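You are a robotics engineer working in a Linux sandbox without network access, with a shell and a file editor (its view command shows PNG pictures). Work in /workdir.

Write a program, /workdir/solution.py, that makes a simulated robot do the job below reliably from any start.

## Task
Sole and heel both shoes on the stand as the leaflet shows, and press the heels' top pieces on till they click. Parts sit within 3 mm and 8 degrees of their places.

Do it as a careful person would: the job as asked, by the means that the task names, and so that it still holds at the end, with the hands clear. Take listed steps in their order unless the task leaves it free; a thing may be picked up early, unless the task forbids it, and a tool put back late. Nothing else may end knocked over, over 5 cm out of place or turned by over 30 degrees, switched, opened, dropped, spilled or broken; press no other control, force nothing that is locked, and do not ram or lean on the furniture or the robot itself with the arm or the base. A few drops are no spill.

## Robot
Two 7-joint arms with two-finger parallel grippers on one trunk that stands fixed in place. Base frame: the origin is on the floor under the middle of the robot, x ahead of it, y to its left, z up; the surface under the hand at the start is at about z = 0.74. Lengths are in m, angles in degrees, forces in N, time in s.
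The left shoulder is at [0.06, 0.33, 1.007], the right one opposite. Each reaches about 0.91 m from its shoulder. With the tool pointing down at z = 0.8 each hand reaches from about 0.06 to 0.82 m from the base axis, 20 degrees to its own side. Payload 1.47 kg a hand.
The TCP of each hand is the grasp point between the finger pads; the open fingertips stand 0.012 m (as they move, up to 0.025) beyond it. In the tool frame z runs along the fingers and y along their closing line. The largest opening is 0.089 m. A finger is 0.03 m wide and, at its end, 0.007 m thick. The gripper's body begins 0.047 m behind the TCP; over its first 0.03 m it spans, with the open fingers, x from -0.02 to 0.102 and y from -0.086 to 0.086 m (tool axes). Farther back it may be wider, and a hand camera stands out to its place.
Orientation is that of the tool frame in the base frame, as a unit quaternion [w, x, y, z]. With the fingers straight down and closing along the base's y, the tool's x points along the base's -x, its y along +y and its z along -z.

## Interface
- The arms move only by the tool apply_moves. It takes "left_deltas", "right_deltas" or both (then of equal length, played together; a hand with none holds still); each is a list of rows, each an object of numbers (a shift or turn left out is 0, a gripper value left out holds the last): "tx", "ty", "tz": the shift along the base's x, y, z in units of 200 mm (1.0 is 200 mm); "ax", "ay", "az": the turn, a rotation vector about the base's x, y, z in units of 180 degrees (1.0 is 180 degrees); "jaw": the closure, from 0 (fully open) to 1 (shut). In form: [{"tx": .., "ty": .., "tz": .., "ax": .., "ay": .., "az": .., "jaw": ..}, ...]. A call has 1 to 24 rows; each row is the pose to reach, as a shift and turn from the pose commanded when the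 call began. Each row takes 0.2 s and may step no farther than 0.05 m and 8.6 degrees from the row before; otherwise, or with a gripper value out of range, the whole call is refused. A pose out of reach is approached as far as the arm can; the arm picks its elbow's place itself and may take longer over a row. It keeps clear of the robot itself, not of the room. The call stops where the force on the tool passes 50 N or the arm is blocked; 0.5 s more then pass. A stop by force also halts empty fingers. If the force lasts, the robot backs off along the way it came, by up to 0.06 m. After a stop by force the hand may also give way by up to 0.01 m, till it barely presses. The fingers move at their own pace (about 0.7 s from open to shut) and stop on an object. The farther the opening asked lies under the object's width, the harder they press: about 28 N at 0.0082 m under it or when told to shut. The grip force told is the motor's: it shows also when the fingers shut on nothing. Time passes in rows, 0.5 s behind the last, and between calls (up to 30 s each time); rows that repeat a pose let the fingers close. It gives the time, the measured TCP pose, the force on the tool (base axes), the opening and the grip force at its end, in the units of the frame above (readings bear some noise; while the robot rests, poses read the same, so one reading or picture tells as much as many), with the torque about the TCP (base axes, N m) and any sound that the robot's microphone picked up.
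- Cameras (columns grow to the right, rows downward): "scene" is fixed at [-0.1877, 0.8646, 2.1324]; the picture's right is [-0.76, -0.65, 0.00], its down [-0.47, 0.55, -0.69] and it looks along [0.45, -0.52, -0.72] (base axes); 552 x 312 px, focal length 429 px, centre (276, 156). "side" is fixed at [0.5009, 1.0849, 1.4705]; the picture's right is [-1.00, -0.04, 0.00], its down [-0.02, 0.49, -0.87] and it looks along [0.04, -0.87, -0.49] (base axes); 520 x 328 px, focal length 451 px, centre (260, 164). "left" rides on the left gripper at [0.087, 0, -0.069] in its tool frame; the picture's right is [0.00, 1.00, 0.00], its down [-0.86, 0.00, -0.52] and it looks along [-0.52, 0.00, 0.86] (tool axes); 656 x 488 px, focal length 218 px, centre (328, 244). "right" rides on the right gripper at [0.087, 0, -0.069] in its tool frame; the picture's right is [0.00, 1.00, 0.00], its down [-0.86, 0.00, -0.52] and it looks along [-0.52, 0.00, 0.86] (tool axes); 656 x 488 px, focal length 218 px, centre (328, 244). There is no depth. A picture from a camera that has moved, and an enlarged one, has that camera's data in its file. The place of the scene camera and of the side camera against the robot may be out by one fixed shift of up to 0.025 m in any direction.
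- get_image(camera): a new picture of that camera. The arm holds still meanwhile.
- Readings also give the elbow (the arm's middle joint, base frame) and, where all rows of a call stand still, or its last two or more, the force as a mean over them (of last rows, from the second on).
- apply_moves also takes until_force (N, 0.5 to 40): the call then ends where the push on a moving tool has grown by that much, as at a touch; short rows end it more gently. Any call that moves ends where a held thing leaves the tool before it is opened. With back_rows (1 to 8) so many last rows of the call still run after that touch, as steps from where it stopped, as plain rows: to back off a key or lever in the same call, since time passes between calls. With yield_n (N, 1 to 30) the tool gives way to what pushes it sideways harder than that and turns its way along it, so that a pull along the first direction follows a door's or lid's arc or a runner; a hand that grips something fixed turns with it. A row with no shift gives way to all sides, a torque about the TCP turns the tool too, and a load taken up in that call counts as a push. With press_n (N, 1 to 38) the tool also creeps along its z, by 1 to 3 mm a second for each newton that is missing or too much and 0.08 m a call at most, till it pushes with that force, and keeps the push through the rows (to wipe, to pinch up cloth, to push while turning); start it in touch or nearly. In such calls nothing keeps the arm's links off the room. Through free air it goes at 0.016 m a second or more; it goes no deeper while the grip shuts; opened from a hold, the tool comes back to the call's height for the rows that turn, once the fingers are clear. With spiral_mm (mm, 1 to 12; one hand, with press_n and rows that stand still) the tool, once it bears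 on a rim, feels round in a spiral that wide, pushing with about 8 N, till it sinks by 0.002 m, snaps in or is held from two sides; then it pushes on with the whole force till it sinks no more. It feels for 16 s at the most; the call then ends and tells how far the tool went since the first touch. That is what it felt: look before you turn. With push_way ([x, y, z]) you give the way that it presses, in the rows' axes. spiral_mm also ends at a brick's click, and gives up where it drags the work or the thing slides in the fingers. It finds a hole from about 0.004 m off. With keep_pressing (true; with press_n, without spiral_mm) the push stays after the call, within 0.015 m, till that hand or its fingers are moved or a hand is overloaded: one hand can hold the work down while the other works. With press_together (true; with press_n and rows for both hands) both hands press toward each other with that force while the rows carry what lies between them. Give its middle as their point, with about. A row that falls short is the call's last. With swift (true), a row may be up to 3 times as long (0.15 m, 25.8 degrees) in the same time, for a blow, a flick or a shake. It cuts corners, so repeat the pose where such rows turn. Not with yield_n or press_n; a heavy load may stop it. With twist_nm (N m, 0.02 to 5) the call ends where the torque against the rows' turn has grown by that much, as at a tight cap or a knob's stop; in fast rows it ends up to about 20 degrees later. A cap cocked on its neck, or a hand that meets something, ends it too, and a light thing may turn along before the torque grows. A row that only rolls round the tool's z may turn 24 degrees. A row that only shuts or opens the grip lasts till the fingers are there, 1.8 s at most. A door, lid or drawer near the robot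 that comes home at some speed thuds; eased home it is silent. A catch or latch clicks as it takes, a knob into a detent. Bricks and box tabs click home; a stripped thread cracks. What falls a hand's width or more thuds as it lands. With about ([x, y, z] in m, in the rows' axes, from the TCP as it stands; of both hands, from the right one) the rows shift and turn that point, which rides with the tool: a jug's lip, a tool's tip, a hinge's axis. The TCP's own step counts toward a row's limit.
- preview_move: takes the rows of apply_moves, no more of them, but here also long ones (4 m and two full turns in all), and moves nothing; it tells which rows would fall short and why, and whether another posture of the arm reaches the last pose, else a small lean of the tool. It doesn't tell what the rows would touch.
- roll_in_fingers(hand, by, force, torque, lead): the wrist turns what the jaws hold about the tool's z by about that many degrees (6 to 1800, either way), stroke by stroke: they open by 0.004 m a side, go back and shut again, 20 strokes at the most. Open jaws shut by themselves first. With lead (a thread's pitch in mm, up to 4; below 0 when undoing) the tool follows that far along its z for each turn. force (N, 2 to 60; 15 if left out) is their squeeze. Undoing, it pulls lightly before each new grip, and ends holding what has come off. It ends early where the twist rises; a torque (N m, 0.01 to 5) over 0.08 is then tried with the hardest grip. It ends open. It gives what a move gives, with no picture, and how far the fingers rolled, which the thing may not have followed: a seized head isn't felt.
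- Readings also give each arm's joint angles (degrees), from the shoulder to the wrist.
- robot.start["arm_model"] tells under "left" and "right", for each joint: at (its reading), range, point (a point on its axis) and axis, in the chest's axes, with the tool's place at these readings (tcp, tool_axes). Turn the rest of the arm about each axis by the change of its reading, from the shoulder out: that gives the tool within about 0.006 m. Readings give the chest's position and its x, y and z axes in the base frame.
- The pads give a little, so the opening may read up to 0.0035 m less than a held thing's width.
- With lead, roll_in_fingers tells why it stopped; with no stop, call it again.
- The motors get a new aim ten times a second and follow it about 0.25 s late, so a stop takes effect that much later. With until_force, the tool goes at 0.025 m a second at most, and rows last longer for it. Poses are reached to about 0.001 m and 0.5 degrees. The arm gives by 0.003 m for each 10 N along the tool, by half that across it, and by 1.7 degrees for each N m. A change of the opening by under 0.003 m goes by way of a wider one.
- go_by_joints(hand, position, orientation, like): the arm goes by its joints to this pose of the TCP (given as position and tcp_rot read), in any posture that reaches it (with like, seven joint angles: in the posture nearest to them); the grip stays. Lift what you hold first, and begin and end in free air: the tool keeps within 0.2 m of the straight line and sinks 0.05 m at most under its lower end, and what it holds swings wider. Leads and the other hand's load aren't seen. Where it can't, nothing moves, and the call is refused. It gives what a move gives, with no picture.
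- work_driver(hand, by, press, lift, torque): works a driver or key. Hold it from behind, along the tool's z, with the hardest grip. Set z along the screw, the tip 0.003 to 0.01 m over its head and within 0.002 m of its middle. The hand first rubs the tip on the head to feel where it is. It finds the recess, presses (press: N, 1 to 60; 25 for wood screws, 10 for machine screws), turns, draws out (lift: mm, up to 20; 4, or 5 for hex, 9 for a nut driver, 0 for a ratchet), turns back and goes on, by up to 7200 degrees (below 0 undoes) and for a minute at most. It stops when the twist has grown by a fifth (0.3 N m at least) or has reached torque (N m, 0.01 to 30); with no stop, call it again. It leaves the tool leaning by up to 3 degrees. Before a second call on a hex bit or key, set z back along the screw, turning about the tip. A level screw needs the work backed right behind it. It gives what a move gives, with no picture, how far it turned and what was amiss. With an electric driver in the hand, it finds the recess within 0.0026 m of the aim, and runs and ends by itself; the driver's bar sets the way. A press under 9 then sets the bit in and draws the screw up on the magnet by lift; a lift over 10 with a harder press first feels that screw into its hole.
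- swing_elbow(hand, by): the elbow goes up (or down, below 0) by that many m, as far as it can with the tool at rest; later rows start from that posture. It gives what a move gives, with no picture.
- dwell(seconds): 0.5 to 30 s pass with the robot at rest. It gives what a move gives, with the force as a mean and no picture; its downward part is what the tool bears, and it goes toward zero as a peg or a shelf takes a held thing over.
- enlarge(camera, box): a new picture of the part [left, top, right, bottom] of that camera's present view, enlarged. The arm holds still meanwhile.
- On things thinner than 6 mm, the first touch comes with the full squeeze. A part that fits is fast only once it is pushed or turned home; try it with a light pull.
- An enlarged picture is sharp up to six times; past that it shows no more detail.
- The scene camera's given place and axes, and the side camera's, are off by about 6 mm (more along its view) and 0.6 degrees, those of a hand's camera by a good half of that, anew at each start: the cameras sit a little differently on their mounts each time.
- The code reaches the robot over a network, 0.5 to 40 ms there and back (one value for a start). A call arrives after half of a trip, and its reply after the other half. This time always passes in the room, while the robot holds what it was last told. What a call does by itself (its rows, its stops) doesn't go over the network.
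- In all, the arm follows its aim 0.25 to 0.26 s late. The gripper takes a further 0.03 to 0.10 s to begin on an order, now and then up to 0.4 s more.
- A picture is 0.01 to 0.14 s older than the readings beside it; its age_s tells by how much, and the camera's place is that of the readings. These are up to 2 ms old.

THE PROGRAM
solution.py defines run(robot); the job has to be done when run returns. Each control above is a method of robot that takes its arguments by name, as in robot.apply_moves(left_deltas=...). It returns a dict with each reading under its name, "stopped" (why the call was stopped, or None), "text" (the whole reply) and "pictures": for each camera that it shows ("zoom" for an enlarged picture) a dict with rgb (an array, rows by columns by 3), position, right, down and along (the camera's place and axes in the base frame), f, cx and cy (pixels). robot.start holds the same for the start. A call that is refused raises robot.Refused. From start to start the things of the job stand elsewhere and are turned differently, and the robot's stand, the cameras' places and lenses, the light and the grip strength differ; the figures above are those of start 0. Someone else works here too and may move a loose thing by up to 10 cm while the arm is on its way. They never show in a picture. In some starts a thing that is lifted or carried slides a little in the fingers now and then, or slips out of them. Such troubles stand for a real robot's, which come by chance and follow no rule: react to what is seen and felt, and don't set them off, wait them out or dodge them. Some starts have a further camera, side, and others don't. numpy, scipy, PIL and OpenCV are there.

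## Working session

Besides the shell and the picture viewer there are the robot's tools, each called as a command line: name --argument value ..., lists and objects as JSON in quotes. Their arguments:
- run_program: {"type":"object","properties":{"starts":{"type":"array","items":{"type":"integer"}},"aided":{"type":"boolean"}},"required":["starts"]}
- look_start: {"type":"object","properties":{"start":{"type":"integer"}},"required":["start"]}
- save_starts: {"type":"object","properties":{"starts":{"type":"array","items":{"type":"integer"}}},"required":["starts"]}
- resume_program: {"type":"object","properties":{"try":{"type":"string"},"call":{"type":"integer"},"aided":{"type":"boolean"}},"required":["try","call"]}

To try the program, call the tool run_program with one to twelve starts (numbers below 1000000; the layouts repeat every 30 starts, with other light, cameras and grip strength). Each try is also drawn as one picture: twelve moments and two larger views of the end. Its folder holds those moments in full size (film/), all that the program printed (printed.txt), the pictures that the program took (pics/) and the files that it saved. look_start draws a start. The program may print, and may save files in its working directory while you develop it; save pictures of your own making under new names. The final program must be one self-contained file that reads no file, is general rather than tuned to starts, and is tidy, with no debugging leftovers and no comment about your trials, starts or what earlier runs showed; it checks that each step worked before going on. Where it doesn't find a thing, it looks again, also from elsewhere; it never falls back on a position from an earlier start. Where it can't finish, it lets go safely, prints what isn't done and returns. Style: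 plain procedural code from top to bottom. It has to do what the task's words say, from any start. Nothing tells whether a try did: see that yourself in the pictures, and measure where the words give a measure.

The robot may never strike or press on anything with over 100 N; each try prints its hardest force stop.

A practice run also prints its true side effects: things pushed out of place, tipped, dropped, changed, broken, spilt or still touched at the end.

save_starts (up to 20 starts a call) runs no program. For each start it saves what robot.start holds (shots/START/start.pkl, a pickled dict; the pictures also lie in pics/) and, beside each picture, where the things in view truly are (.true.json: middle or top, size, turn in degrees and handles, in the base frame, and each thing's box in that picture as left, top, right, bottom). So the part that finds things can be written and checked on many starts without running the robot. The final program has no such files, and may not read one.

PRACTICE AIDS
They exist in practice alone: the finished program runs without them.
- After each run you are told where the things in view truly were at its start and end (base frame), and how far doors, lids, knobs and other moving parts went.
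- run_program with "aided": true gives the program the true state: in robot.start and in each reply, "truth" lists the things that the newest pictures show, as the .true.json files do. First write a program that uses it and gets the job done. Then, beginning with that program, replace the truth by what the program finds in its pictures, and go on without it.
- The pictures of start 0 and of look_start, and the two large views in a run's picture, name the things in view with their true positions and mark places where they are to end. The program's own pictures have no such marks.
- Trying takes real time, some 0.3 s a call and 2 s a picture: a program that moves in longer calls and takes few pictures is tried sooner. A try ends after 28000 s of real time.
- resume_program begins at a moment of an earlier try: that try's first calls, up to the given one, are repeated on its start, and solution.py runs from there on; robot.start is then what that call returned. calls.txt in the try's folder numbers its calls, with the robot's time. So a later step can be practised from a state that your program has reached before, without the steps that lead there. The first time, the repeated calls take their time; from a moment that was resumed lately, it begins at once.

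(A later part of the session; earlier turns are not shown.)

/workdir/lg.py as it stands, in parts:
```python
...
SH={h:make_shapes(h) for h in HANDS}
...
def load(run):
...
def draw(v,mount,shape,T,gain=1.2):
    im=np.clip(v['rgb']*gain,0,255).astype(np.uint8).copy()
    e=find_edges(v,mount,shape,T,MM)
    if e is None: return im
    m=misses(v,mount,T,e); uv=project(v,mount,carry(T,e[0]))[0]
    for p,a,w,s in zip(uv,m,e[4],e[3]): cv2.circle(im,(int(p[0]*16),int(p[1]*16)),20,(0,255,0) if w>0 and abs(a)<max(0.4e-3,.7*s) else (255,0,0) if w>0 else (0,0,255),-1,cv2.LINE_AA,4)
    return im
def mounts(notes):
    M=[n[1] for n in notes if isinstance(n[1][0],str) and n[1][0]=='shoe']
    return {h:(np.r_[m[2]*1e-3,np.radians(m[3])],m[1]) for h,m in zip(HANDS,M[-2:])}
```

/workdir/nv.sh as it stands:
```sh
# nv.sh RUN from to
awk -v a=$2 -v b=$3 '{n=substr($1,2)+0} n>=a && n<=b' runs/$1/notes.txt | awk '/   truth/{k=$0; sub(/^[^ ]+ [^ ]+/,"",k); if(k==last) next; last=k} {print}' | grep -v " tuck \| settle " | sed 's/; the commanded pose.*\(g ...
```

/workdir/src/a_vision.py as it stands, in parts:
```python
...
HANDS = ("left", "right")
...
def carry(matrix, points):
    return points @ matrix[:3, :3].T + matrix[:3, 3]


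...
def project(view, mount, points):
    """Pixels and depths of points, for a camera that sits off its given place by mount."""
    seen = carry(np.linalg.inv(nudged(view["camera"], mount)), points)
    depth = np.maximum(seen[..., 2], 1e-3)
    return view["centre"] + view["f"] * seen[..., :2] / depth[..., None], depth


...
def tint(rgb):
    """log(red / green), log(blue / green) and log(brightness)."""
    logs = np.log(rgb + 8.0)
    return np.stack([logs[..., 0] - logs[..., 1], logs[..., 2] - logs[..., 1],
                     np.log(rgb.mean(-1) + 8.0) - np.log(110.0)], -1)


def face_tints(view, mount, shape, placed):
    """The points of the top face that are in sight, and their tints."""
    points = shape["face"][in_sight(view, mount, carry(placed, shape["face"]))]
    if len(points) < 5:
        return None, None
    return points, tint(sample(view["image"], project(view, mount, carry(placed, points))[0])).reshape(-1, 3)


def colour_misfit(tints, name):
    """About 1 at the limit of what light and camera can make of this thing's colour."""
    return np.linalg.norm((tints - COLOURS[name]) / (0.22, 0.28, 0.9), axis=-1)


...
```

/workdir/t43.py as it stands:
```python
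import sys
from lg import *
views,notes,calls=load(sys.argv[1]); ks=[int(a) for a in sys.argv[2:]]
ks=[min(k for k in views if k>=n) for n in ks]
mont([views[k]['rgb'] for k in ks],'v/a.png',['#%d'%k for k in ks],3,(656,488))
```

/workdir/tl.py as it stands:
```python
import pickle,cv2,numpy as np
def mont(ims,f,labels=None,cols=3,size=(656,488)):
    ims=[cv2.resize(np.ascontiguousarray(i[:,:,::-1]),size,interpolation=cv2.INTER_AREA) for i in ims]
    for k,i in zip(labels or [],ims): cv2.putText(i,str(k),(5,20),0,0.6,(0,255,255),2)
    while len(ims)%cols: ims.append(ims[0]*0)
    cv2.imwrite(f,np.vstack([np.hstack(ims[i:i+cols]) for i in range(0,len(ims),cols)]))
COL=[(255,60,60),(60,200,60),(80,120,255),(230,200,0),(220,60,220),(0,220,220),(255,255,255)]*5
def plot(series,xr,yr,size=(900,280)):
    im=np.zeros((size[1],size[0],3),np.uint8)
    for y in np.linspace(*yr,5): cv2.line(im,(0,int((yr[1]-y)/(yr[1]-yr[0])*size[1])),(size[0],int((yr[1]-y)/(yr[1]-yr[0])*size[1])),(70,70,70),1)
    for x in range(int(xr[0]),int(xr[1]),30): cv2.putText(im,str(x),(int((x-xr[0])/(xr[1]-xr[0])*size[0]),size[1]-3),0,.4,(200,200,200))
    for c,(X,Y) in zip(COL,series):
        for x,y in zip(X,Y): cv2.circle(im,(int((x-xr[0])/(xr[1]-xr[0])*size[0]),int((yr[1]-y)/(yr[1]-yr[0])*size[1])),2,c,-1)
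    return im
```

```bash
cd /workdir; n=$(grep "===== left top" runs/027_start52/notes.txt | cut -d' ' -f1 | tr -d '#'); sh nv.sh 027_start52 $n 1382 130 | head -50; for s in 41 44 30 34 43 59; do grep -A12 "TEST FLIP END" runs/027_start$s/notes.txt | grep -A8 "END" | sed -n '/truth black/,+3p' | head -4 | cut -c1-130; done
```

```text
#1062 1767s ===== left top piece
#1063 1767s    truth black top piece [0.607, 0.43, 0.759] -11 0 [0.754, 0.763]
#1064 1767s identify [610.7 428.1 765.9 | -11.2 0.8 4.5] 0.9597 
#1064 1767s plan (0, 0, 0, False) [-9.875, 0.06, 0.559] 205
#1067 1773s measure [609.8 429.2 763.2 | -11.2 0 0] 1 
#1069 1775s measure [609.8 429.2 763.5 | -11.3 0 0] 1 
#1071 1779s down [-0.21, -0.14, -0.59]
#1072 1781s grip 0.05 0.0498 26.3 [-0.8, -0.1, -0.4] [-0.11, -0.04, -0.49] [2.4, 32.4, -13.8, 106.9, 10.9, 42, -28.7]
#1080 1797s laid None [0.91, -0.78, 0.33] [400.2 35.2 762.7 | 90 0 180] [34.3, 17.9, 6.3, 132.8, -3.7, 29.4, 133.6]
#1086 1808s    truth black top piece [0.401, 0.032, 0.745] 90 0 [0.74, 0.749]
#1087 1808s identify [400.9 34.3 749.4 | 90.2 0 -1.2] 0.7984 
#1087 1808s TEST FLIP (0, 180, -36, False)
#1092 1820s measure [401.4 34.1 749.1 | 90 0 0] 0.9677 
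#1094 1822s measure [401.4 34.4 749.1 | 89.9 0 0] 0.9758 
#1096 1826s down [0.12, -0.68, -0.09]
#1097 1828s grip 0.05 0.0497 26.6 [0.6, 0.2, 0.2] [0.72, -0.68, 0.71] [24.4, 40.3, 31.8, 102.3, -39.7, 80.4, -14.3]
#1101 1838s over None [401 34.5 788.6 | -89.9 -75.9 179.7] [10.2, 28.6, 2.6, 139.3, 98.9, 72.4, -167.8] [0.2412, 0.2973, 1.2379] [
#1104 1845s TEST FLIP END
#1111 1856s    truth black top piece [0.4, 0.044, 0.745] -90 180 [0.74, 0.749]
#1111 1856s measure [592.3 74.9 925 | -0.1 0 0] 0 UNDERSIDE
#1114 1859s measure [592.3 74.9 925 | -0.1 0 0] 0 UNDERSIDE
#1114 1859s NOT PLACED False
#1118 1864s identify [622.4 -25.4 762.9 | 176.2 4.3 -12.1] 0.4274 UNDERSIDE
#1119 1864s identify [758.6 -14.8 751.9 | -0.1 0 0] 0.4435 UNDERSIDE
#1122 1872s identify [597.6 -2.9 764.5 | 174 2.5 -14.2] 0.4919 UNDERSIDE
#1123 1872s identify [802.1 -10.4 768.9 | 139.2 0 0] 0.371 UNDERSIDE
#1126 1882s identify [399.9 41.5 749.7 | -90.2 0 0] 0.7903 UNDERSIDE
#1130 1893s measure [400.4 40.4 749.6 | -90.3 0 0] 1 UNDERSIDE
#1132 1895s measure [400.4 40.6 749.5 | -90.3 0 0] 1 UNDERSIDE
#1134 1899s down [-0.28, -0.26, 0.17]
#1135 1900s grip 0.05 0.0495 26.8 [-0.4, 0.8, 0.6] [-0.28, -0.26, 0.17] [31.6, 36.4, 22.3, 105.1, -34.8, 76, -17.4]
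#1139 1911s over None [400.4 34.8 787.9 | -89.3 -75.8 179.3] [8.6, 28.6, 4.2, 139.5, 98.8, 71.6, -168] [0.2437, 0.2952, 1.2394] [0
#1146 1924s    truth black top piece [0.403, 0.043, 0.745] 82 0 [0.74, 0.749]
#1147 1924s identify [404.9 45.2 751 | 82 0 0] 0.6855 
#1151 1933s identify [409.8 55 753.3 | 165.1 -13.4 -21.7] 0.6639 UNDERSIDE
#1154 1939s identify [405 46.5 751.1 | 81.8 0 0] 0.4839 
#1157 1946s identify [596.9 -3 761.5 | 83 -17.6 -0.3] 0.4919 UNDERSIDE
#1158 1946s identify [800.9 -7.8 771.7 | 143.9 0 0] 0.2903 UNDERSIDE
#1161 1955s identify [621.3 -25.9 758.2 | 82.8 0 0] 0.4597 UNDERSIDE
#1162 1955s identify [779.4 -6.9 763.4 | -179.9 13.7 -1.5] 0.4194 UNDERSIDE
#1165 1963s identify [759.8 84.1 886.5 | 146 12.3 -1.4] 0.379 UNDERSIDE
#1166 1963s identify [642.3 99.7 929.3 | 179.7 5.2 -5.3] 0.5645 UNDERSIDE
#1167 1963s identify [642.5 98.2 923.4 | 179.9 0 0] 0.4758 UNDERSIDE
#1170 1973s identify [768.3 80 873.9 | 149.2 0 0] 0.3226 UNDERSIDE
#1171 1973s identify [756.9 75.7 890.9 | -150.2 0 0] 0.2984 UNDERSIDE
#1172 1973s identify [745 77.5 908.6 | -152 0 0] 0.2903 UNDERSIDE
#1175 1982s identify [647.2 73.4 892.5 | -91 -5 16.1] 0.4516 UNDERSIDE
#1176 1982s identify [643.6 83.2 910.6 | 174.6 0.2 24.4] 0.5484 UNDERSIDE
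#1177 1982s identify [643.9 83.2 910.5 | 177.2 4.5 20.9] 0.5242 UNDERSIDE
#1177 1982s plan (0, 0, 0, False) [-9.089, 0.047, 0.559] 194
#1074 1744s    truth black heel top piece [0.351, 0.044, 0.745] -90 180 [0.74, 0.749]
#1074 1744s measure [542.2 74.4 925.1 | 0.0 -0.0 -0.0] 0 UNDERSIDE
#1077 1747s    truth black heel top piece [0.351, 0.044, 0.745] -90 180 [0.74, 0.749]
#1077 1747s measure [542.2 74.4 925.1 | 0.0 -0.0 -0.0] 0 UNDERSIDE
#1194 1994s    truth black heel top piece [0.351, -0.006, 0.745] -90 180 [0.74, 0.749]
#1194 1994s measure [541.9 25.2 925.0 | 0.0 -0.0 -0.0] 0 UNDERSIDE
#1197 1996s    truth black heel top piece [0.351, -0.006, 0.745] -90 180 [0.74, 0.749]
#1197 1996s measure [541.9 25.2 925.0 | 0.0 -0.0 -0.0] 0 UNDERSIDE
#1214 2028s    truth black heel top piece [0.357, -0.053, 0.745] -124 180 [0.74, 0.749]
#1214 2028s measure [542.6 -24.9 924.9 | 0.1 -0.0 -0.0] 0 UNDERSIDE
#1217 2032s    truth black heel top piece [0.357, -0.053, 0.745] -124 180 [0.74, 0.749]
#1217 2032s measure [542.6 -24.9 924.9 | 0.1 -0.0 -0.0] 0 UNDERSIDE
#1059 1744s    truth black heel top piece [0.35, -0.056, 0.745] -90 180 [0.74, 0.749]
#1059 1744s measure [542.6 -25.5 925.1 | -0.1 -0.0 -0.0] 0 UNDERSIDE
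#1062 1747s    truth black heel top piece [0.35, -0.056, 0.745] -90 180 [0.74, 0.749]
#1062 1747s measure [542.6 -25.5 925.1 | -0.1 -0.0 -0.0] 0 UNDERSIDE
#1158 1900s    truth black heel top piece [0.351, 0.044, 0.745] -90 180 [0.74, 0.749]
#1158 1900s measure [541.8 75.0 925.1 | -0.1 -0.0 -0.0] 0 UNDERSIDE
#1161 1903s    truth black heel top piece [0.351, 0.044, 0.745] -90 180 [0.74, 0.749]
#1161 1903s measure [541.8 75.0 925.1 | -0.1 -0.0 -0.0] 0 UNDERSIDE
#1218 1974s    truth black heel top piece [0.352, -0.066, 0.745] 90 0 [0.74, 0.749]
#1218 1974s measure [541.9 -24.9 925.2 | -0.0 0.0 -0.0] 0 UNDERSIDE
#1221 1977s    truth black heel top piece [0.352, -0.066, 0.745] 90 0 [0.74, 0.749]
#1221 1977s measure [541.9 -24.9 925.2 | -0.0 0.0 -0.0] 0 UNDERSIDE
```

```bash
cd /workdir; for s in 41 44 30 34 43 59; do n=$(grep "===== left top" runs/027_start$s/notes.txt | cut -d' ' -f1 | tr -d '#'); echo == $s; sh nv.sh 027_start$s $n $((n+130)) 110 | grep -v "measure\|down\|grip\|plan" | awk '/identify/{if(++c>3) next} !/identify/{c=0} {print}' | sed -n '4,19p'; done; python3 t43.py 027_start52 1087 1126 1147 1151 1154 1146
```

```text
== 41
#1009 1614s laid stopped in row 13 (left hand): the force on the tool changed by as much as was asked [-0.13, 
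#1016 1627s    truth black top piece [0.35, 0.031, 0.745] 90 0 [0.74, 0.749]
#1017 1627s identify [350 33 748.6 | 89.9 0 0] 0.6855 
#1020 1633s identify [777.4 17.9 755.3 | -139.2 0 0] 0.379 UNDERSIDE
#1021 1633s identify [564.8 38.4 760.4 | 178.2 16.2 -4.1] 0.4435 UNDERSIDE
#1051 1690s TEST FLIP (0, 180, -36, False)
#1064 1726s over None [350.7 34 788.5 | -89.8 -75.8 179.7] [9.7, 24.7, 5.1, 147.9, 102.1, 72, -172.7] [0.2267,
#1067 1732s TEST FLIP END
#1074 1744s    truth black top piece [0.351, 0.044, 0.745] -90 180 [0.74, 0.749]
#1077 1747s NOT PLACED False
#1082 1754s identify [550.8 -19.9 767.7 | 93.6 10.8 -15] 0.4597 UNDERSIDE
#1083 1754s identify [712.1 -29.5 738.2 | -179.8 14.3 1.4] 0.4516 UNDERSIDE
#1086 1763s identify [527.5 4.4 768.7 | 176.5 5.3 -5.4] 0.4516 UNDERSIDE
#1107 1808s over None [350.2 35.1 788.3 | -90.1 -76.2 179.9] [9, 25.1, 5.4, 147.8, 101.8, 72.4, -173.2] [0.229
#1114 1821s    truth black top piece [0.347, 0.045, 0.745] 91 0 [0.74, 0.749]
#1115 1821s identify [369.4 45.7 785.8 | -0.1 -14.8 0.4] 0.6774 UNDERSIDE
== 44
#1129 1864s laid stopped in row 12 (left hand): the force on the tool changed by as much as was asked [0.69, -
#1135 1874s    truth black top piece [0.35, -0.017, 0.745] 90 0 [0.74, 0.749]
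#1136 1874s identify [349.7 -14.9 749.1 | 89.7 0 0] 0.6774 
#1139 1881s identify [780.9 -30.7 756.6 | -174.6 -13.3 -8.8] 0.5161 UNDERSIDE
#1140 1881s identify [566.6 -9.5 758.8 | 173.8 4.8 -21.3] 0.5 UNDERSIDE
#1171 1942s TEST FLIP (0, 180, -36, False)
#1184 1976s over None [350.6 -14.9 788.4 | -90.6 -76.2 -179.6] [14.3, 26.6, 9.1, 144.6, 109.7, 69.1, -172.8] [
#1187 1982s TEST FLIP END
#1194 1994s    truth black top piece [0.351, -0.006, 0.745] -90 180 [0.74, 0.749]
#1197 1996s NOT PLACED False
#1201 2001s identify [550.4 -75.9 759.3 | 84.5 -15.2 -1.6] 0.5081 UNDERSIDE
#1202 2001s identify [712.7 -77.9 737.6 | 179.9 14.1 -1.5] 0.5 UNDERSIDE
#1205 2009s identify [524.3 -47.9 763.1 | 88.1 -3.1 -7.1] 0.4919 UNDERSIDE
#1231 2062s over None [349.7 -15.2 787.5 | -89.5 -75.9 179.6] [14.8, 26.5, 8.9, 144.9, 110.3, 69, -172.7] [0.2
#1238 2075s    truth black top piece [0.352, -0.008, 0.745] 85 0 [0.74, 0.75]
#1239 2075s identify [351.8 -5.6 748.8 | 85.3 0 0] 0.6855 
== 30
#1150 1895s laid stopped in row 13 (left hand): the force on the tool changed by as much as was asked [0.4, -0
#1156 1906s    truth black top piece [0.351, -0.068, 0.745] 90 0 [0.74, 0.749]
#1157 1906s identify [351.7 -66.7 748.3 | 89.7 0 0] 0.7016 
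#1161 1913s identify [570.7 -53.9 769.5 | 174.4 5.7 -18.5] 0.4758 UNDERSIDE
#1162 1913s identify [767.6 -64.2 776.8 | 134.3 0 0] 0.379 UNDERSIDE
#1192 1976s TEST FLIP (0, 180, -36, False)
#1205 2012s over None [350.6 -64.9 787.8 | -90.5 -75.9 -179.5] [24, 28.3, 7.9, 140.3, 117.8, 66.9, -171.5] [0.
#1208 2019s TEST FLIP END
#1214 2028s    truth black top piece [0.357, -0.053, 0.745] -124 180 [0.74, 0.749]
#1217 2032s NOT PLACED False
#1222 2037s identify [554.8 -121.6 763 | 85.1 -15.9 -2.4] 0.5081 UNDERSIDE
#1223 2037s identify [717.7 -95.2 776.1 | 178.3 17.7 -8.9] 0.4839 UNDERSIDE
#1226 2044s identify [524 -102 755.7 | 178 8.2 -3.7] 0.5403 UNDERSIDE
#1256 2100s laid stopped in row 13 (left hand): the force on the tool changed by as much as was asked [-0.2, 0
#1262 2111s    truth black top piece [0.35, -0.067, 0.745] 90 180 [0.74, 0.749]
#1263 2111s identify [350.8 -64.8 748.1 | 90.1 0 0] 0.9516 UNDERSIDE
== 34
#995 1616s REFUSED go_by_joints {'hand': 'left', 'position': [0.3511, -0.065, 0.9758], 'orientation': [-0.0010
#997 1622s laid stopped in row 12 (left hand): the force on the tool changed by as much as was asked [-0.24, -
#1004 1635s    truth black top piece [0.35, -0.07, 0.745] 90 0 [0.74, 0.749]
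#1005 1635s identify [350.5 -67.5 748.9 | 89.9 0 0] 0.6613 
#1008 1641s identify [767.4 -69.5 769.9 | -179.8 13.7 -3] 0.5242 UNDERSIDE
#1009 1641s identify [567.9 -62.2 760.9 | 89.5 -2.8 -15.3] 0.4677 UNDERSIDE
#1037 1693s TEST FLIP (0, 180, -36, False)
#1050 1728s over None [350.4 -65.5 788.4 | -90 -75.7 180] [23.9, 28.2, 8.1, 140.4, 117.8, 66.7, -171.2] [0.221
#1053 1734s TEST FLIP END
#1059 1744s    truth black top piece [0.35, -0.056, 0.745] -90 180 [0.74, 0.749]
#1062 1747s NOT PLACED False
#1067 1753s identify [552.3 -125.3 762.2 | 85 -15.1 -1.9] 0.4758 UNDERSIDE
#1068 1753s identify [699.5 -129.6 736.7 | -179.6 6.3 2.1] 0.4677 UNDERSIDE
#1069 1753s identify [693 -125.6 739.7 | -179.8 0 0] 0.4677 UNDERSIDE
#1094 1810s over None [350.5 -65.3 788 | -89.4 -76 179.2] [24.5, 28.3, 7.4, 140.2, 117.6, 67.3, -170.9] [0.224
#1101 1823s    truth black top piece [0.354, -0.058, 0.745] 81 0 [0.74, 0.75]
== 43
#1127 1841s laid None [-0.38, -0.07, 1.18] [349.8 35.2 762.8 | 90 0.3 180] [-75.6, -23.2, 124.3, 139.1, 37.6, 
#1134 1853s    truth black top piece [0.349, 0.033, 0.745] 90 0 [0.74, 0.749]
#1135 1853s identify [348.4 35.6 748.6 | 90 0 0] 0.75 
#1135 1853s TEST FLIP (0, 180, -36, False)
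#1148 1882s over None [350.7 35.2 786.6 | -89.9 -75.9 -179.9] [9.6, 25.1, 4.9, 147.8, 102.1, 72.2, -173.3] [0.
#1151 1889s TEST FLIP END
#1158 1900s    truth black top piece [0.351, 0.044, 0.745] -90 180 [0.74, 0.749]
#1161 1903s NOT PLACED False
#1166 1909s identify [553.4 -22.9 766.1 | 84.5 -15.4 -1.8] 0.5081 UNDERSIDE
#1167 1909s identify [714.8 -34.4 736.4 | 179.7 14 0.3] 0.4919 UNDERSIDE
#1170 1917s identify [525 -5.1 760.2 | 79.8 -16.9 2.6] 0.5645 UNDERSIDE
#1182 1945s MISLED (0, 0, -36, False)
#1188 1955s identify [553.9 -21.8 766.2 | 84.8 -15.6 -2] 0.629 UNDERSIDE
#1189 1955s identify [701.5 -29.9 737.1 | 179.7 5.4 0.8] 0.4919 UNDERSIDE
#1190 1955s identify [701.5 -30.9 737.2 | 179.7 4.7 3.8] 0.5 UNDERSIDE
#1217 2012s over None [350.5 35.5 787.3 | -89.6 -76 179.5] [10.3, 25, 4.2, 147.8, 102, 72.6, -173] [0.2292, 0.
== 59
#1173 1881s laid stopped in row 12 (left hand): the force on the tool changed by as much as was asked [2.05, 1
#1179 1891s    truth black top piece [0.352, -0.066, 0.745] 90 0 [0.74, 0.749]
#1180 1891s identify [373.3 -64.1 785.4 | -0.4 -14.9 -0.2] 0.7097 UNDERSIDE
#1183 1898s identify [361.8 -56.1 763.4 | 179.7 0 0] 0.5714 UNDERSIDE
#1184 1898s identify [565.3 -60.1 756.4 | 176.1 2.9 -13.6] 0.4194 UNDERSIDE
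#1214 1956s TEST FLIP None
#1214 1956s TEST FLIP END
#1221 1977s NOT PLACED False
#1225 1981s identify [547.9 -127.7 761.3 | 84.5 -14.3 -1.9] 0.4839 UNDERSIDE
#1226 1981s identify [696.3 -127 741.4 | 179.6 0 0] 0.3629 UNDERSIDE
#1229 1988s identify [525.6 -99.5 768.7 | 79.1 -17.1 3.6] 0.4919 UNDERSIDE
#1266 2068s MISLED (0, 0, 0, True)
#1272 2076s identify [546.9 -131.1 757.4 | 84.5 -14.4 -1.9] 0.5403 UNDERSIDE
#1273 2076s identify [710.1 -129.8 741.7 | 179.8 14.6 1.1] 0.4758 UNDERSIDE
#1274 2076s identify [696.6 -130 739.4 | -179.6 7.2 4.1] 0.4839 UNDERSIDE
```

View /workdir/v/a.png

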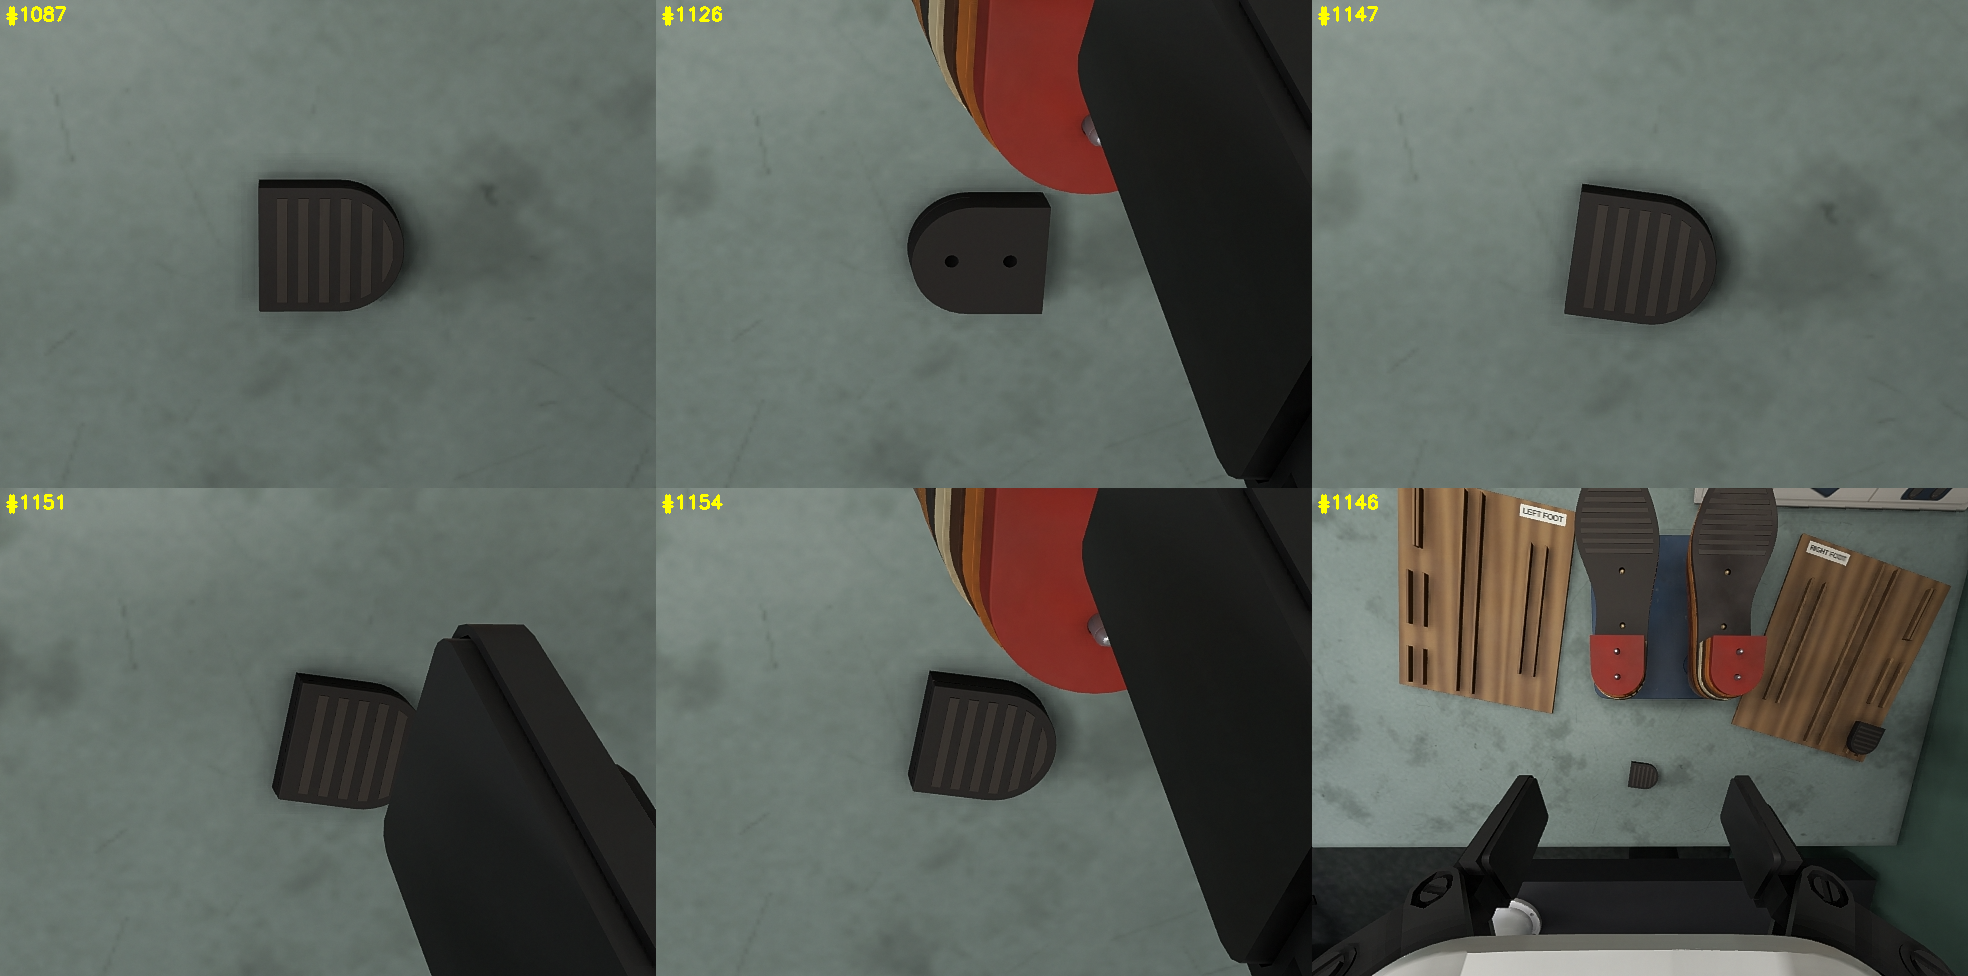

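```bash
cd /workdir; sh nv.sh 027_start52 1177 1190 130; cat > t44.py <<'E'
import sys
from lg import *
views,notes,calls=load(sys.argv[1]); M=mounts(notes); ims=[];lab=[]
for a in sys.argv[2:]:
    n=int(a); part=None
    for m,it in notes:
        if isinstance(it[0],str) and it[0]=='=====' and m<=n: h,part=it[1:]
        if m>=n and isinstance(it[0],str) and it[0] in('identify','measure'): break
    v=views[m]; im=draw(v,M[h][0],SH[h][part],it[1],2.0)
    uv=project(v,M[h][0],carry(it[1],SH[h][part]['rim']))[0]; c=uv.mean(0); r=np.ptp(uv,axis=0).max()*0.7
    im=cv2.getRectSubPix(im,(int(2*r),int(2*r)),tuple(map(float,c)))
    ims.append(im); lab.append('#%d %.2f'%(m,it[2]))
mont(ims,'v/a.png',lab,3,(560,560))
E
python3 t44.py 027_start52 1087 1147 1154 1178 1092 1064
```

```text
#1177 1982s    truth black top piece [0.403, 0.043, 0.745] 82 0 [0.74, 0.749]
#1177 1982s identify [643.9 83.2 910.5 | 177.2 4.5 20.9] 0.5242 UNDERSIDE
#1177 1982s plan (0, 0, 0, False) [-9.089, 0.047, 0.559] 194
#1181 1998s measure [404 45.3 749.1 | 82 0 0] 1 
#1183 2000s measure [403.8 45.2 749.3 | 82 0 0] 1 
#1185 2004s down [-0.2, -0.08, -0.44]
#1186 2005s grip 0.05 0.0502 25.9 [0, -0.5, 0.9] [-0.1, 0.02, -0.04] [17.9, 18.5, 20.9, 133.5, -13.2, 29.9, 131.3]
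```

View /workdir/v/a.png

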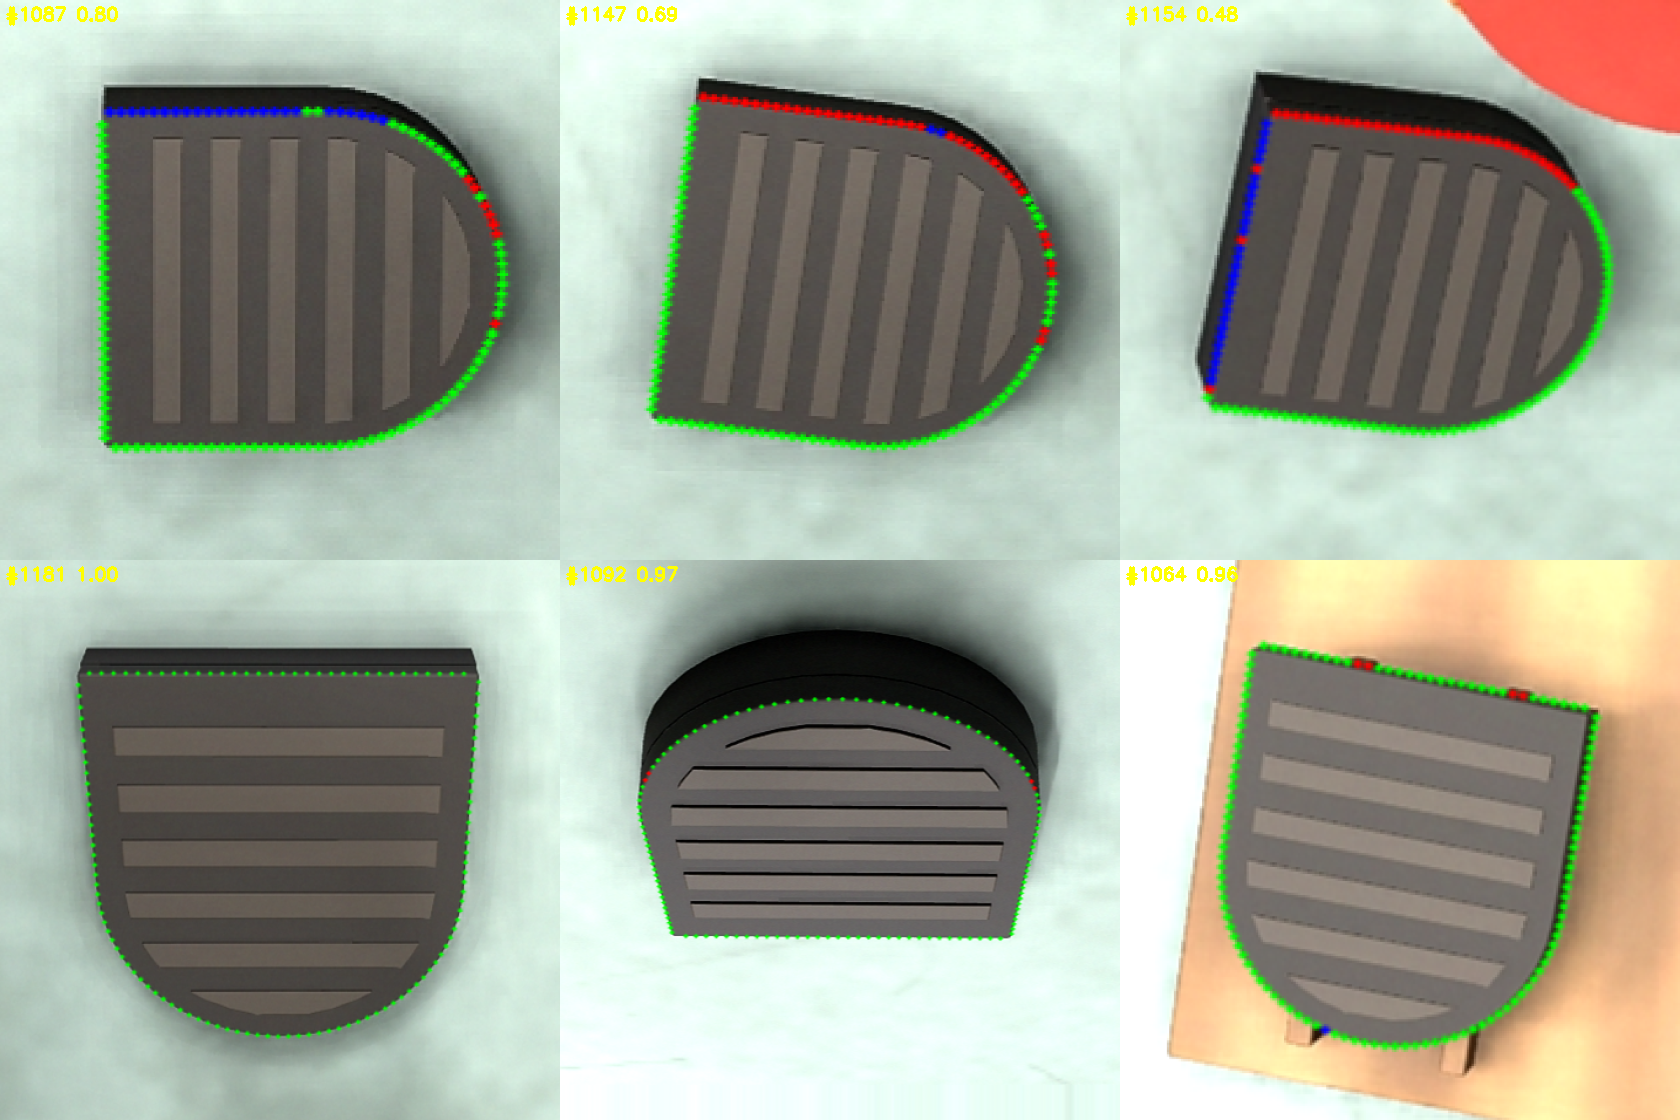

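```bash
cd /workdir; sh nv.sh 027_start52 1186 1600 130 | awk '/identify/{if($NF=="UNDERSIDE" && $(NF-1)<0.6) next} {print}' | head -50; for s in 41 44 30 34 43 59; do echo == $s; grep "TEST DROP" runs/027_start$s/notes.txt | tail -2 | head -1; done
```

```text
#1186 2005s grip 0.05 0.0502 25.9 [0, -0.5, 0.9] [-0.1, 0.02, -0.04] [17.9, 18.5, 20.9, 133.5, -13.2, 29.9, 131.3]
#1193 2018s TEST DROP [576 -299.2 851.5 | -21.6 -7.7 0.9]
#1225 2076s identify [748.7 85.6 904.5 | 170.1 1.4 26.3] 0.4919 
#1232 2088s plan (0, 180, 0, True) [-4.943, 0.172, 0.558] 370
#1234 2101s measure [667.9 85.9 923.8 | 173.1 -7.7 -13.1] 0.6869 UNDERSIDE
#1234 2101s MISLED (0, 180, 0, True)
#1270 2170s MISLED None
#1305 2258s plan (0, 180, 0, False) [0.002, 0.207, 0.59] 177
#1307 2272s measure [641.8 103.9 934.5 | 169.8 0 0] 0.1048 
#1307 2272s MISLED (0, 180, 0, False)
#1336 2338s identify [748.7 85.3 904.4 | 170.3 1.2 25.7] 0.4758 
#1343 2351s MISLED None
#1378 2441s plan (0, 180, 12, True) [-4.324, 0.08, 0.618] 122
#1382 2456s measure [768.8 85.3 886.3 | 168.7 4 -16.6] 0.5242 UNDERSIDE
#1382 2456s MISLED (0, 180, 12, True)
#1410 2516s identify [734.3 96.9 927.4 | -163.3 1 -21.6] 0.4032 
#1421 2548s MISLED None
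#1456 2648s MISLED None
#1489 2726s MISLED None
#1525 2789s MISLED None
#1547 2830s identify [643 84.4 904.8 | -93.9 0 0] 0.3871 
#1552 2839s identify [749 85.7 903.7 | 170 1.9 26.6] 0.4677 
#1558 2847s MISLED None
#1593 2907s FAILED left top piece
#1594 2916s ===== right top piece
#1595 2916s    truth black top piece [0.479, -0.353, 0.759] -16 0 [0.754, 0.763]
#1595 2916s    truth black top piece [0.513, -0.221, 0.751] -25 0 [0.746, 0.755]
#1596 2916s    truth black top piece [0.479, -0.353, 0.759] -16 0 [0.754, 0.763]
#1596 2916s    truth black top piece [0.513, -0.221, 0.751] -25 0 [0.746, 0.755]
#1596 2916s identify [480.9 -353.8 763 | -14.7 -1.4 -2.2] 0.879 
#1596 2916s plan (0, 0, 0, False) [-9.836, 0.058, 0.571] 139
#1599 2924s    truth black top piece [0.479, -0.353, 0.759] -16 0 [0.754, 0.763]
#1599 2924s    truth black top piece [0.513, -0.221, 0.751] -25 0 [0.746, 0.755]
#1599 2924s measure [480.9 -353.8 763.2 | -15.8 0 0] 1 
== 41
#1431 2532s TEST DROP [518.8 -309.7 865.5 | -13.9 -3.0 -0.3]
== 44
#1292 2187s TEST DROP [590.6 -346.1 896.9 | -4.2 6.2 2.8]
== 30
#1299 2180s TEST DROP [570.3 -307.3 961.7 | 12.4 -15.6 1.1]
== 34
#1196 2014s TEST DROP [506.3 -386.1 950.5 | 5.0 4.9 1.0]
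== 43
#1275 2129s TEST DROP [485.3 -213.5 962.6 | -15.2 12.3 -0.2]
== 59
#1402 2383s TEST DROP [490.0 -421.2 872.2 | -1.1 -11.0 2.6]
```

```bash
cd /workdir; for p in lift top; do python3 t36.py $p $(cd runs; ls -d 027_*) | cut -c1-150; done; grep -c leant runs/027_*/notes.txt
cat > t45.py <<'E'
import pickle,json,numpy as np
from lg import *
rows=[];ims=[];lab=[]
for s in range(90):
    st=pickle.load(open('shots/%d/start.pkl'%s,'rb'))
    for h in HANDS:
        im=st['pictures'][h]['rgb'].astype(float)
        body=np.median(im[450:485,260:400].reshape(-1,3),0)
        rows.append((s,h,body,tint(body)))
        ims.append(st['pictures'][h]['rgb'][::3,::3].copy()); lab.append('%d%s'%(s,h[0]))
T=np.array([r[3] for r in rows]); print(T.mean(0),T.std(0),T.min(0),T.max(0),np.corrcoef(T.T))
o=np.argsort(T[:,0]-T[:,1])
for i in list(o[:6])+list(o[-8:]): print(rows[i][:2],rows[i][2],np.round(T[i],2))
b=np.argsort(T[:,2]); 
for i in list(b[:4])+list(b[-4:]): print(rows[i][:2],rows[i][2],np.round(T[i],2))
sel=list(o[:8])+list(o[-8:])+list(b[:8])+list(b[-8:])
mont([ims[i] for i in sel],'v/a.png',[lab[i] for i in sel],8,(219,163))
E
python3 t45.py
```

```text
start30 #432 l  0.608, 0.193, 0.75 2 0  g0/0z6-p g1/0z0(-0)l g0/0z1(+0) 
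start30 #631 l  0.746, 0.187, 0.756 12 11  t0/10z1(+6)p t1/16z0(+0)l g0/0z-1(+0) 
start41 #538 l  0.606, 0.377, 0.759 33 19  t0/0z8z9-p t1/0z0(+0)l g0/0z0(-0) 
start43 #983 r  0.491, -0.259, 0.75 -9 0  g0/0z6-p g1/0z-1(-0)l g0/0z1(-0) 
start43 #1041 r  0.477, -0.251, 0.75 -17 0  g0/0z6-p g1/0z0(-1)l g0/0z0(-0) 
start44 #885 r  0.682, -0.299, 0.75 4 0  g0/0z6-p g1'/0z0(-1)l g0/0z-1(-0) 
start46 #446 r  0.616, -0.226, 0.756 -25 8  t0/0z5(-8)p t1/0z0(-1)l g0/0z0(+0) 
start46 #680 r  0.632, -0.34, 0.759 -9 12  t0/0z0(+4) t0/0z0(+4) t0/0z0(+4) t0/0z0(+4) t0/0z0(+4) t0/0z0(+4)p t1/0z4(-0) 
start46 #784 r nat 0.657, -0.361, 0.755 -15 10  t0/0z8z8-p t1/0z0(-1)l g0/0z0(-0) 
start52 #591 r  0.666, -0.273, 0.754 -45 7  t0/0z6-p t1/0z0(-0)l g0/0z0(-0) 
start59 #902 r  0.64, -0.367, 0.75 13 0  g0/0z5-p g1'/0z0(-1)l g0/0z0(+0) 
start59 #1087 r  0.501, -0.364, 0.75 9 0  g0/0z6-p g1'/0z0(-0)l g0/0z-1(-0) 
[121, 0]
start30 #1299 l  None N t0'/12m t0'/0mNNNNNN t0/0mNNX FAIL
start34 #1196 l  None  t0'/14mN t0'/0m t0'/46mNNNNX FAIL
start41 #1431 l  None  t0'/0mNNNNNNNNX FAIL
start43 #1275 l  None  t0/0mN t0'/24mN t0'/0mN t0'/0mN t0'/30mNN t0/0mNNX FAIL
start44 #1292 l  None N t0/0mN t0'/4mNNN t0/0m t0'/30m t0'/0mNX FAIL
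start52 #1193 l  None  t0'/0mN g0'/0mN t0'/12mNNNNNX FAIL
start59 #1402 l  None  t0'/8m t0/0mNN t0'/0mNN t0'/42m t0'/0mNNNNX FAIL
[15, 7]
runs/027_start30/notes.txt:0
runs/027_start34/notes.txt:0
runs/027_start41/notes.txt:0
runs/027_start43/notes.txt:0
runs/027_start44/notes.txt:0
runs/027_start46/notes.txt:0
runs/027_start52/notes.txt:0
runs/027_start59/notes.txt:0
[ 0.005421   -0.02558257  0.09571084] [0.03789714 0.03618938 0.16813265] [-0.11672427 -0.17869179 -0.45198512] [0.23399357 0.0678226  0.50169314] [[ 1.         -0.60734395  0.13806573]
 [-0.60734395  1.         -0.01235712]
 [ 0.13806573 -0.01235712  1.        ]]
(82, 'right') [ 97. 110. 111.] [-0.12  0.01  0.04]
(40, 'left') [122. 133. 139.] [-0.08  0.04  0.24]
(85, 'left') [ 88.  94. 100.] [-0.06  0.06 -0.08]
(85, 'right') [101. 106. 114.] [-0.04  0.07  0.04]
(74, 'left') [113. 123. 126.] [-0.08  0.02  0.16]
(80, 'left') [115. 122. 127.] [-0.06  0.04  0.16]
(35, 'left') [115. 107.  99.] [ 0.07 -0.07  0.04]
(12, 'left') [130. 125. 112.] [ 0.04 -0.1   0.17]
(12, 'right') [127. 118. 108.] [ 0.07 -0.08  0.13]
(54, 'right') [150. 141. 127.] [ 0.06 -0.1   0.29]
(19, 'left') [136. 128. 115.] [ 0.06 -0.1   0.2 ]
(35, 'right') [135. 123. 114.] [ 0.09 -0.07  0.18]
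(53, 'right') [172. 160. 144.] [ 0.07 -0.1   0.42]
(46, 'left') [131. 102.  84.] [ 0.23 -0.18  0.03]
(41, 'left') [60. 62. 64.] [-0.03  0.03 -0.45]
(68, 'left') [70. 69. 65.] [ 0.01 -0.05 -0.37]
(29, 'left') [72. 69. 66.] [ 0.04 -0.04 -0.36]
(52, 'left') [69. 71. 71.] [-0.03  0.   -0.34]
(21, 'left') [157. 162. 161.] [-0.03 -0.01  0.42]
(0, 'left') [160. 165. 159.] [-0.03 -0.04  0.43]
(44, 'right') [170. 161. 161.] [0.05 0.   0.45]
(11, 'left') [181. 177. 163.] [ 0.02 -0.08  0.5 ]
```

View /workdir/v/a.png

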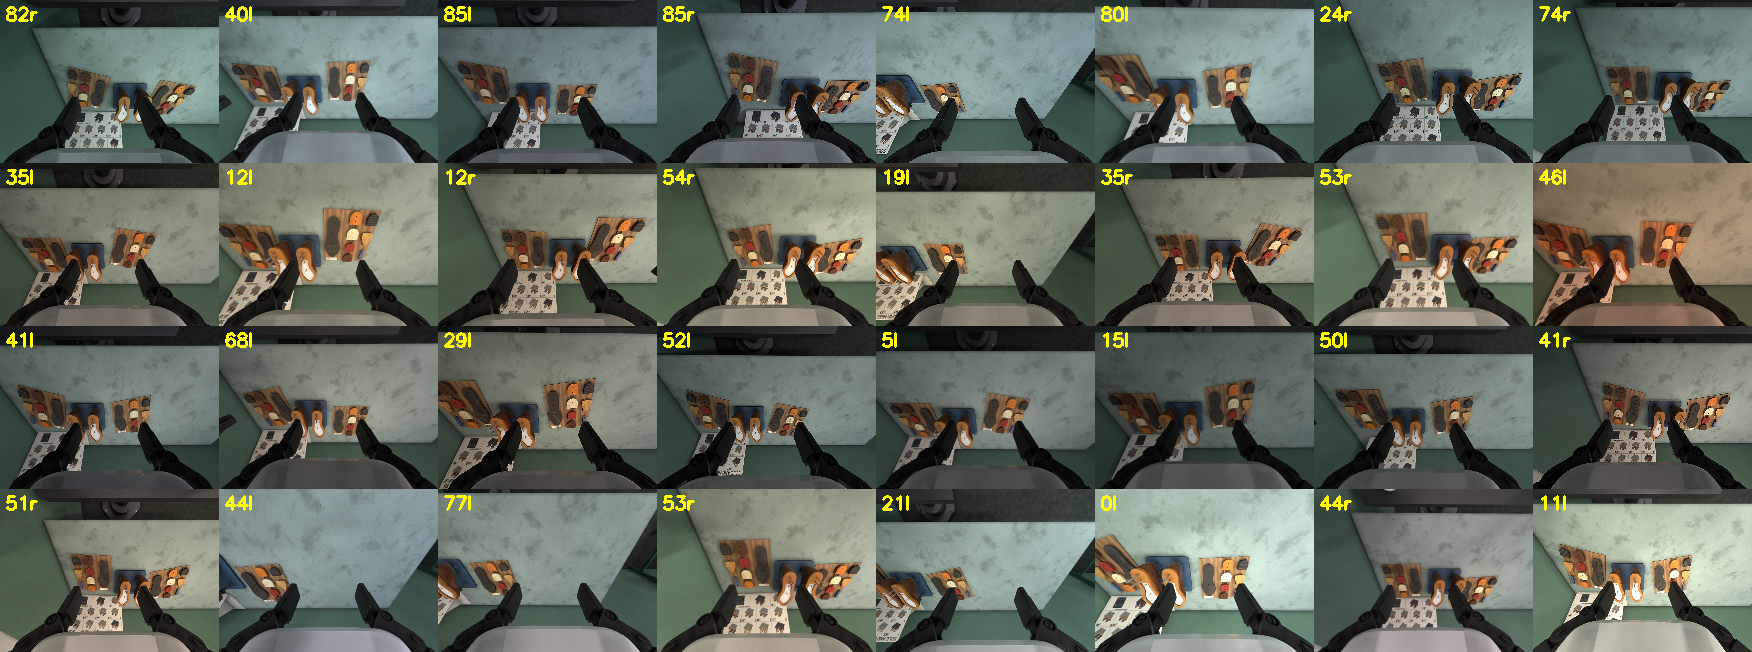

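```bash
cd /workdir; cat > t46.py <<'E'
import pickle,json,numpy as np,glob
from lg import *
res={}
for d in sorted(glob.glob('runs/024_*')+glob.glob('runs/027_*')):
    s=int(d.split('start')[1]); st=pickle.load(open('shots/%d/start.pkl'%s,'rb'))
    views,notes,calls=load(d[5:]); M=mounts(notes); done=set()
    for n,it in notes:
        if isinstance(it[0],str) and it[0]=='=====': h,name=it[1:]
        if isinstance(it[0],str) and it[0] in('identify','measure') and it[2]>0.7 and (h,name,it[0]) not in done:
            done.add((h,name,it[0])); v=views[n]
            im=st['pictures'][h]['rgb'].astype(float)
            body=np.median(im[450:485,260:400].reshape(-1,3),0)
            gain=body.mean()/body*np.exp([0.005,0,-0.026])
            a=np.median(face_tints(v,M[h][0],SH[h][name],it[1])[1],0)
            v['image']=v['image']*gain.astype(np.float32)
            b=np.median(face_tints(v,M[h][0],SH[h][name],it[1])[1],0)
            res.setdefault(name,[]).append((a,b,s,h=='left'))
for name,r in res.items():
    a=np.array([x[0] for x in r]); b=np.array([x[1] for x in r])
    print(name,len(r),np.round(a.mean(0),2),np.round(a.std(0),3),'max %.2f'%colour_misfit(a,name).max(),'|',np.round(b.mean(0),2),np.round(b.std(0),3),'max %.2f'%colour_misfit(b,name).max(),[np.round(x[1],2).tolist() for x in r if x[2]==46 and x[3]])
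E
python3 t46.py
cat > t47.py <<'E'
import pickle,json,numpy as np,glob
from lg import *
rows=[]
for s in sorted(int(x.split('/')[1]) for x in glob.glob('shots/*')):
    st=pickle.load(open('shots/%d/start.pkl'%s,'rb'))
    for h in HANDS:
        im=st['pictures'][h]['rgb'].astype(np.float32); g=im.mean(2)
        p=g[455:485,290:370]; noise=1.48*np.median(np.abs(p-cv2.medianBlur(p,5))); noise=np.std(p-cv2.GaussianBlur(p,(0,0),2))
        gx=np.abs(np.diff(g,axis=1)); 
        a=cv2.GaussianBlur(g,(0,0),2); ga=np.abs(np.diff(a,axis=1)); m=ga>np.percentile(ga,99.5)
        sharp=np.percentile(gx[m],90)/np.percentile(ga[m],90)
        rows.append((s,h[0],noise,sharp,st['pictures'][h]['f'],np.median(g[:300]),(im.max(2)>=254).mean()))
for k,name in ((2,'noise'),(3,'sharp'),(4,'f'),(5,'bright'),(6,'clip')):
    r=sorted(rows,key=lambda x:x[k]); print(name,'median %.2f'%r[len(r)//2][k],['%d%s %.2f'%(x[0],x[1],x[k]) for x in r[:4]+r[-5:]])
E
python3 t47.py
```

```text
shoe 25 [ 0.41 -0.52  0.03] [0.053 0.053 0.148] max 0.95 | [ 0.4  -0.52  0.02] [0.013 0.03  0.149] max 0.54 [[0.4, -0.56, -0.01]]
shank 78 [-0.26  0.33 -0.13] [0.036 0.034 0.208] max 0.71 | [-0.25  0.33 -0.14] [0.023 0.017 0.208] max 0.72 []
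cork filler 76 [ 0.29 -0.5   0.1 ] [0.045 0.042 0.233] max 0.93 | [ 0.29 -0.51  0.09] [0.013 0.012 0.232] max 0.81 [[0.26, -0.51, 0.37], [0.27, -0.52, 0.23]]
outsole 74 [ 0.08 -0.07 -0.6 ] [0.029 0.032 0.157] max 0.64 | [ 0.08 -0.08 -0.6 ] [0.011 0.013 0.157] max 0.54 []
cream lift 74 [ 0.09 -0.24  0.4 ] [0.029 0.035 0.172] max 0.63 | [ 0.09 -0.24  0.4 ] [0.014 0.017 0.172] max 0.53 []
brown lift 74 [ 0.33 -0.23 -0.61] [0.03  0.033 0.191] max 0.65 | [ 0.33 -0.23 -0.62] [0.016 0.016 0.191] max 0.49 []
orange lift 74 [ 0.53 -0.68 -0.03] [0.028 0.035 0.163] max 0.99 | [ 0.53 -0.68 -0.03] [0.014 0.022 0.164] max 0.86 []
red lift 74 [ 0.83 -0.14 -0.4 ] [0.036 0.033 0.189] max 0.82 | [ 0.83 -0.15 -0.4 ] [0.026 0.015 0.189] max 0.64 []
top piece 74 [ 0.06 -0.07 -0.74] [0.029 0.031 0.204] max 0.69 | [ 0.06 -0.07 -0.74] [0.011 0.011 0.204] max 0.61 []
noise median 0.66 ['73r 0.61', '68l 0.62', '77r 0.62', '21r 0.62', '57l 4.35', '31r 4.36', '12r 4.43', '21l 4.60', '60r 10.08']
sharp median 3.29 ['6l 2.08', '23r 2.09', '72r 2.12', '79r 2.13', '56r 6.11', '66r 6.26', '43r 6.40', '74l 6.40', '5r 6.63']
f median 218.00 ['0l 218.00', '0r 218.00', '1l 218.00', '1r 218.00', '87r 218.00', '88l 218.00', '88r 218.00', '89l 218.00', '89r 218.00']
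bright median 98.00 ['84r 47.00', '9r 54.33', '18r 58.67', '76r 59.33', '42l 147.00', '17l 155.67', '69l 168.00', '11l 174.33', '0l 181.00']
clip median 0.00 ['0r 0.00', '2l 0.00', '3l 0.00', '5l 0.00', '69l 0.01', '42l 0.01', '0l 0.01', '5r 0.01', '11l 0.02']
```

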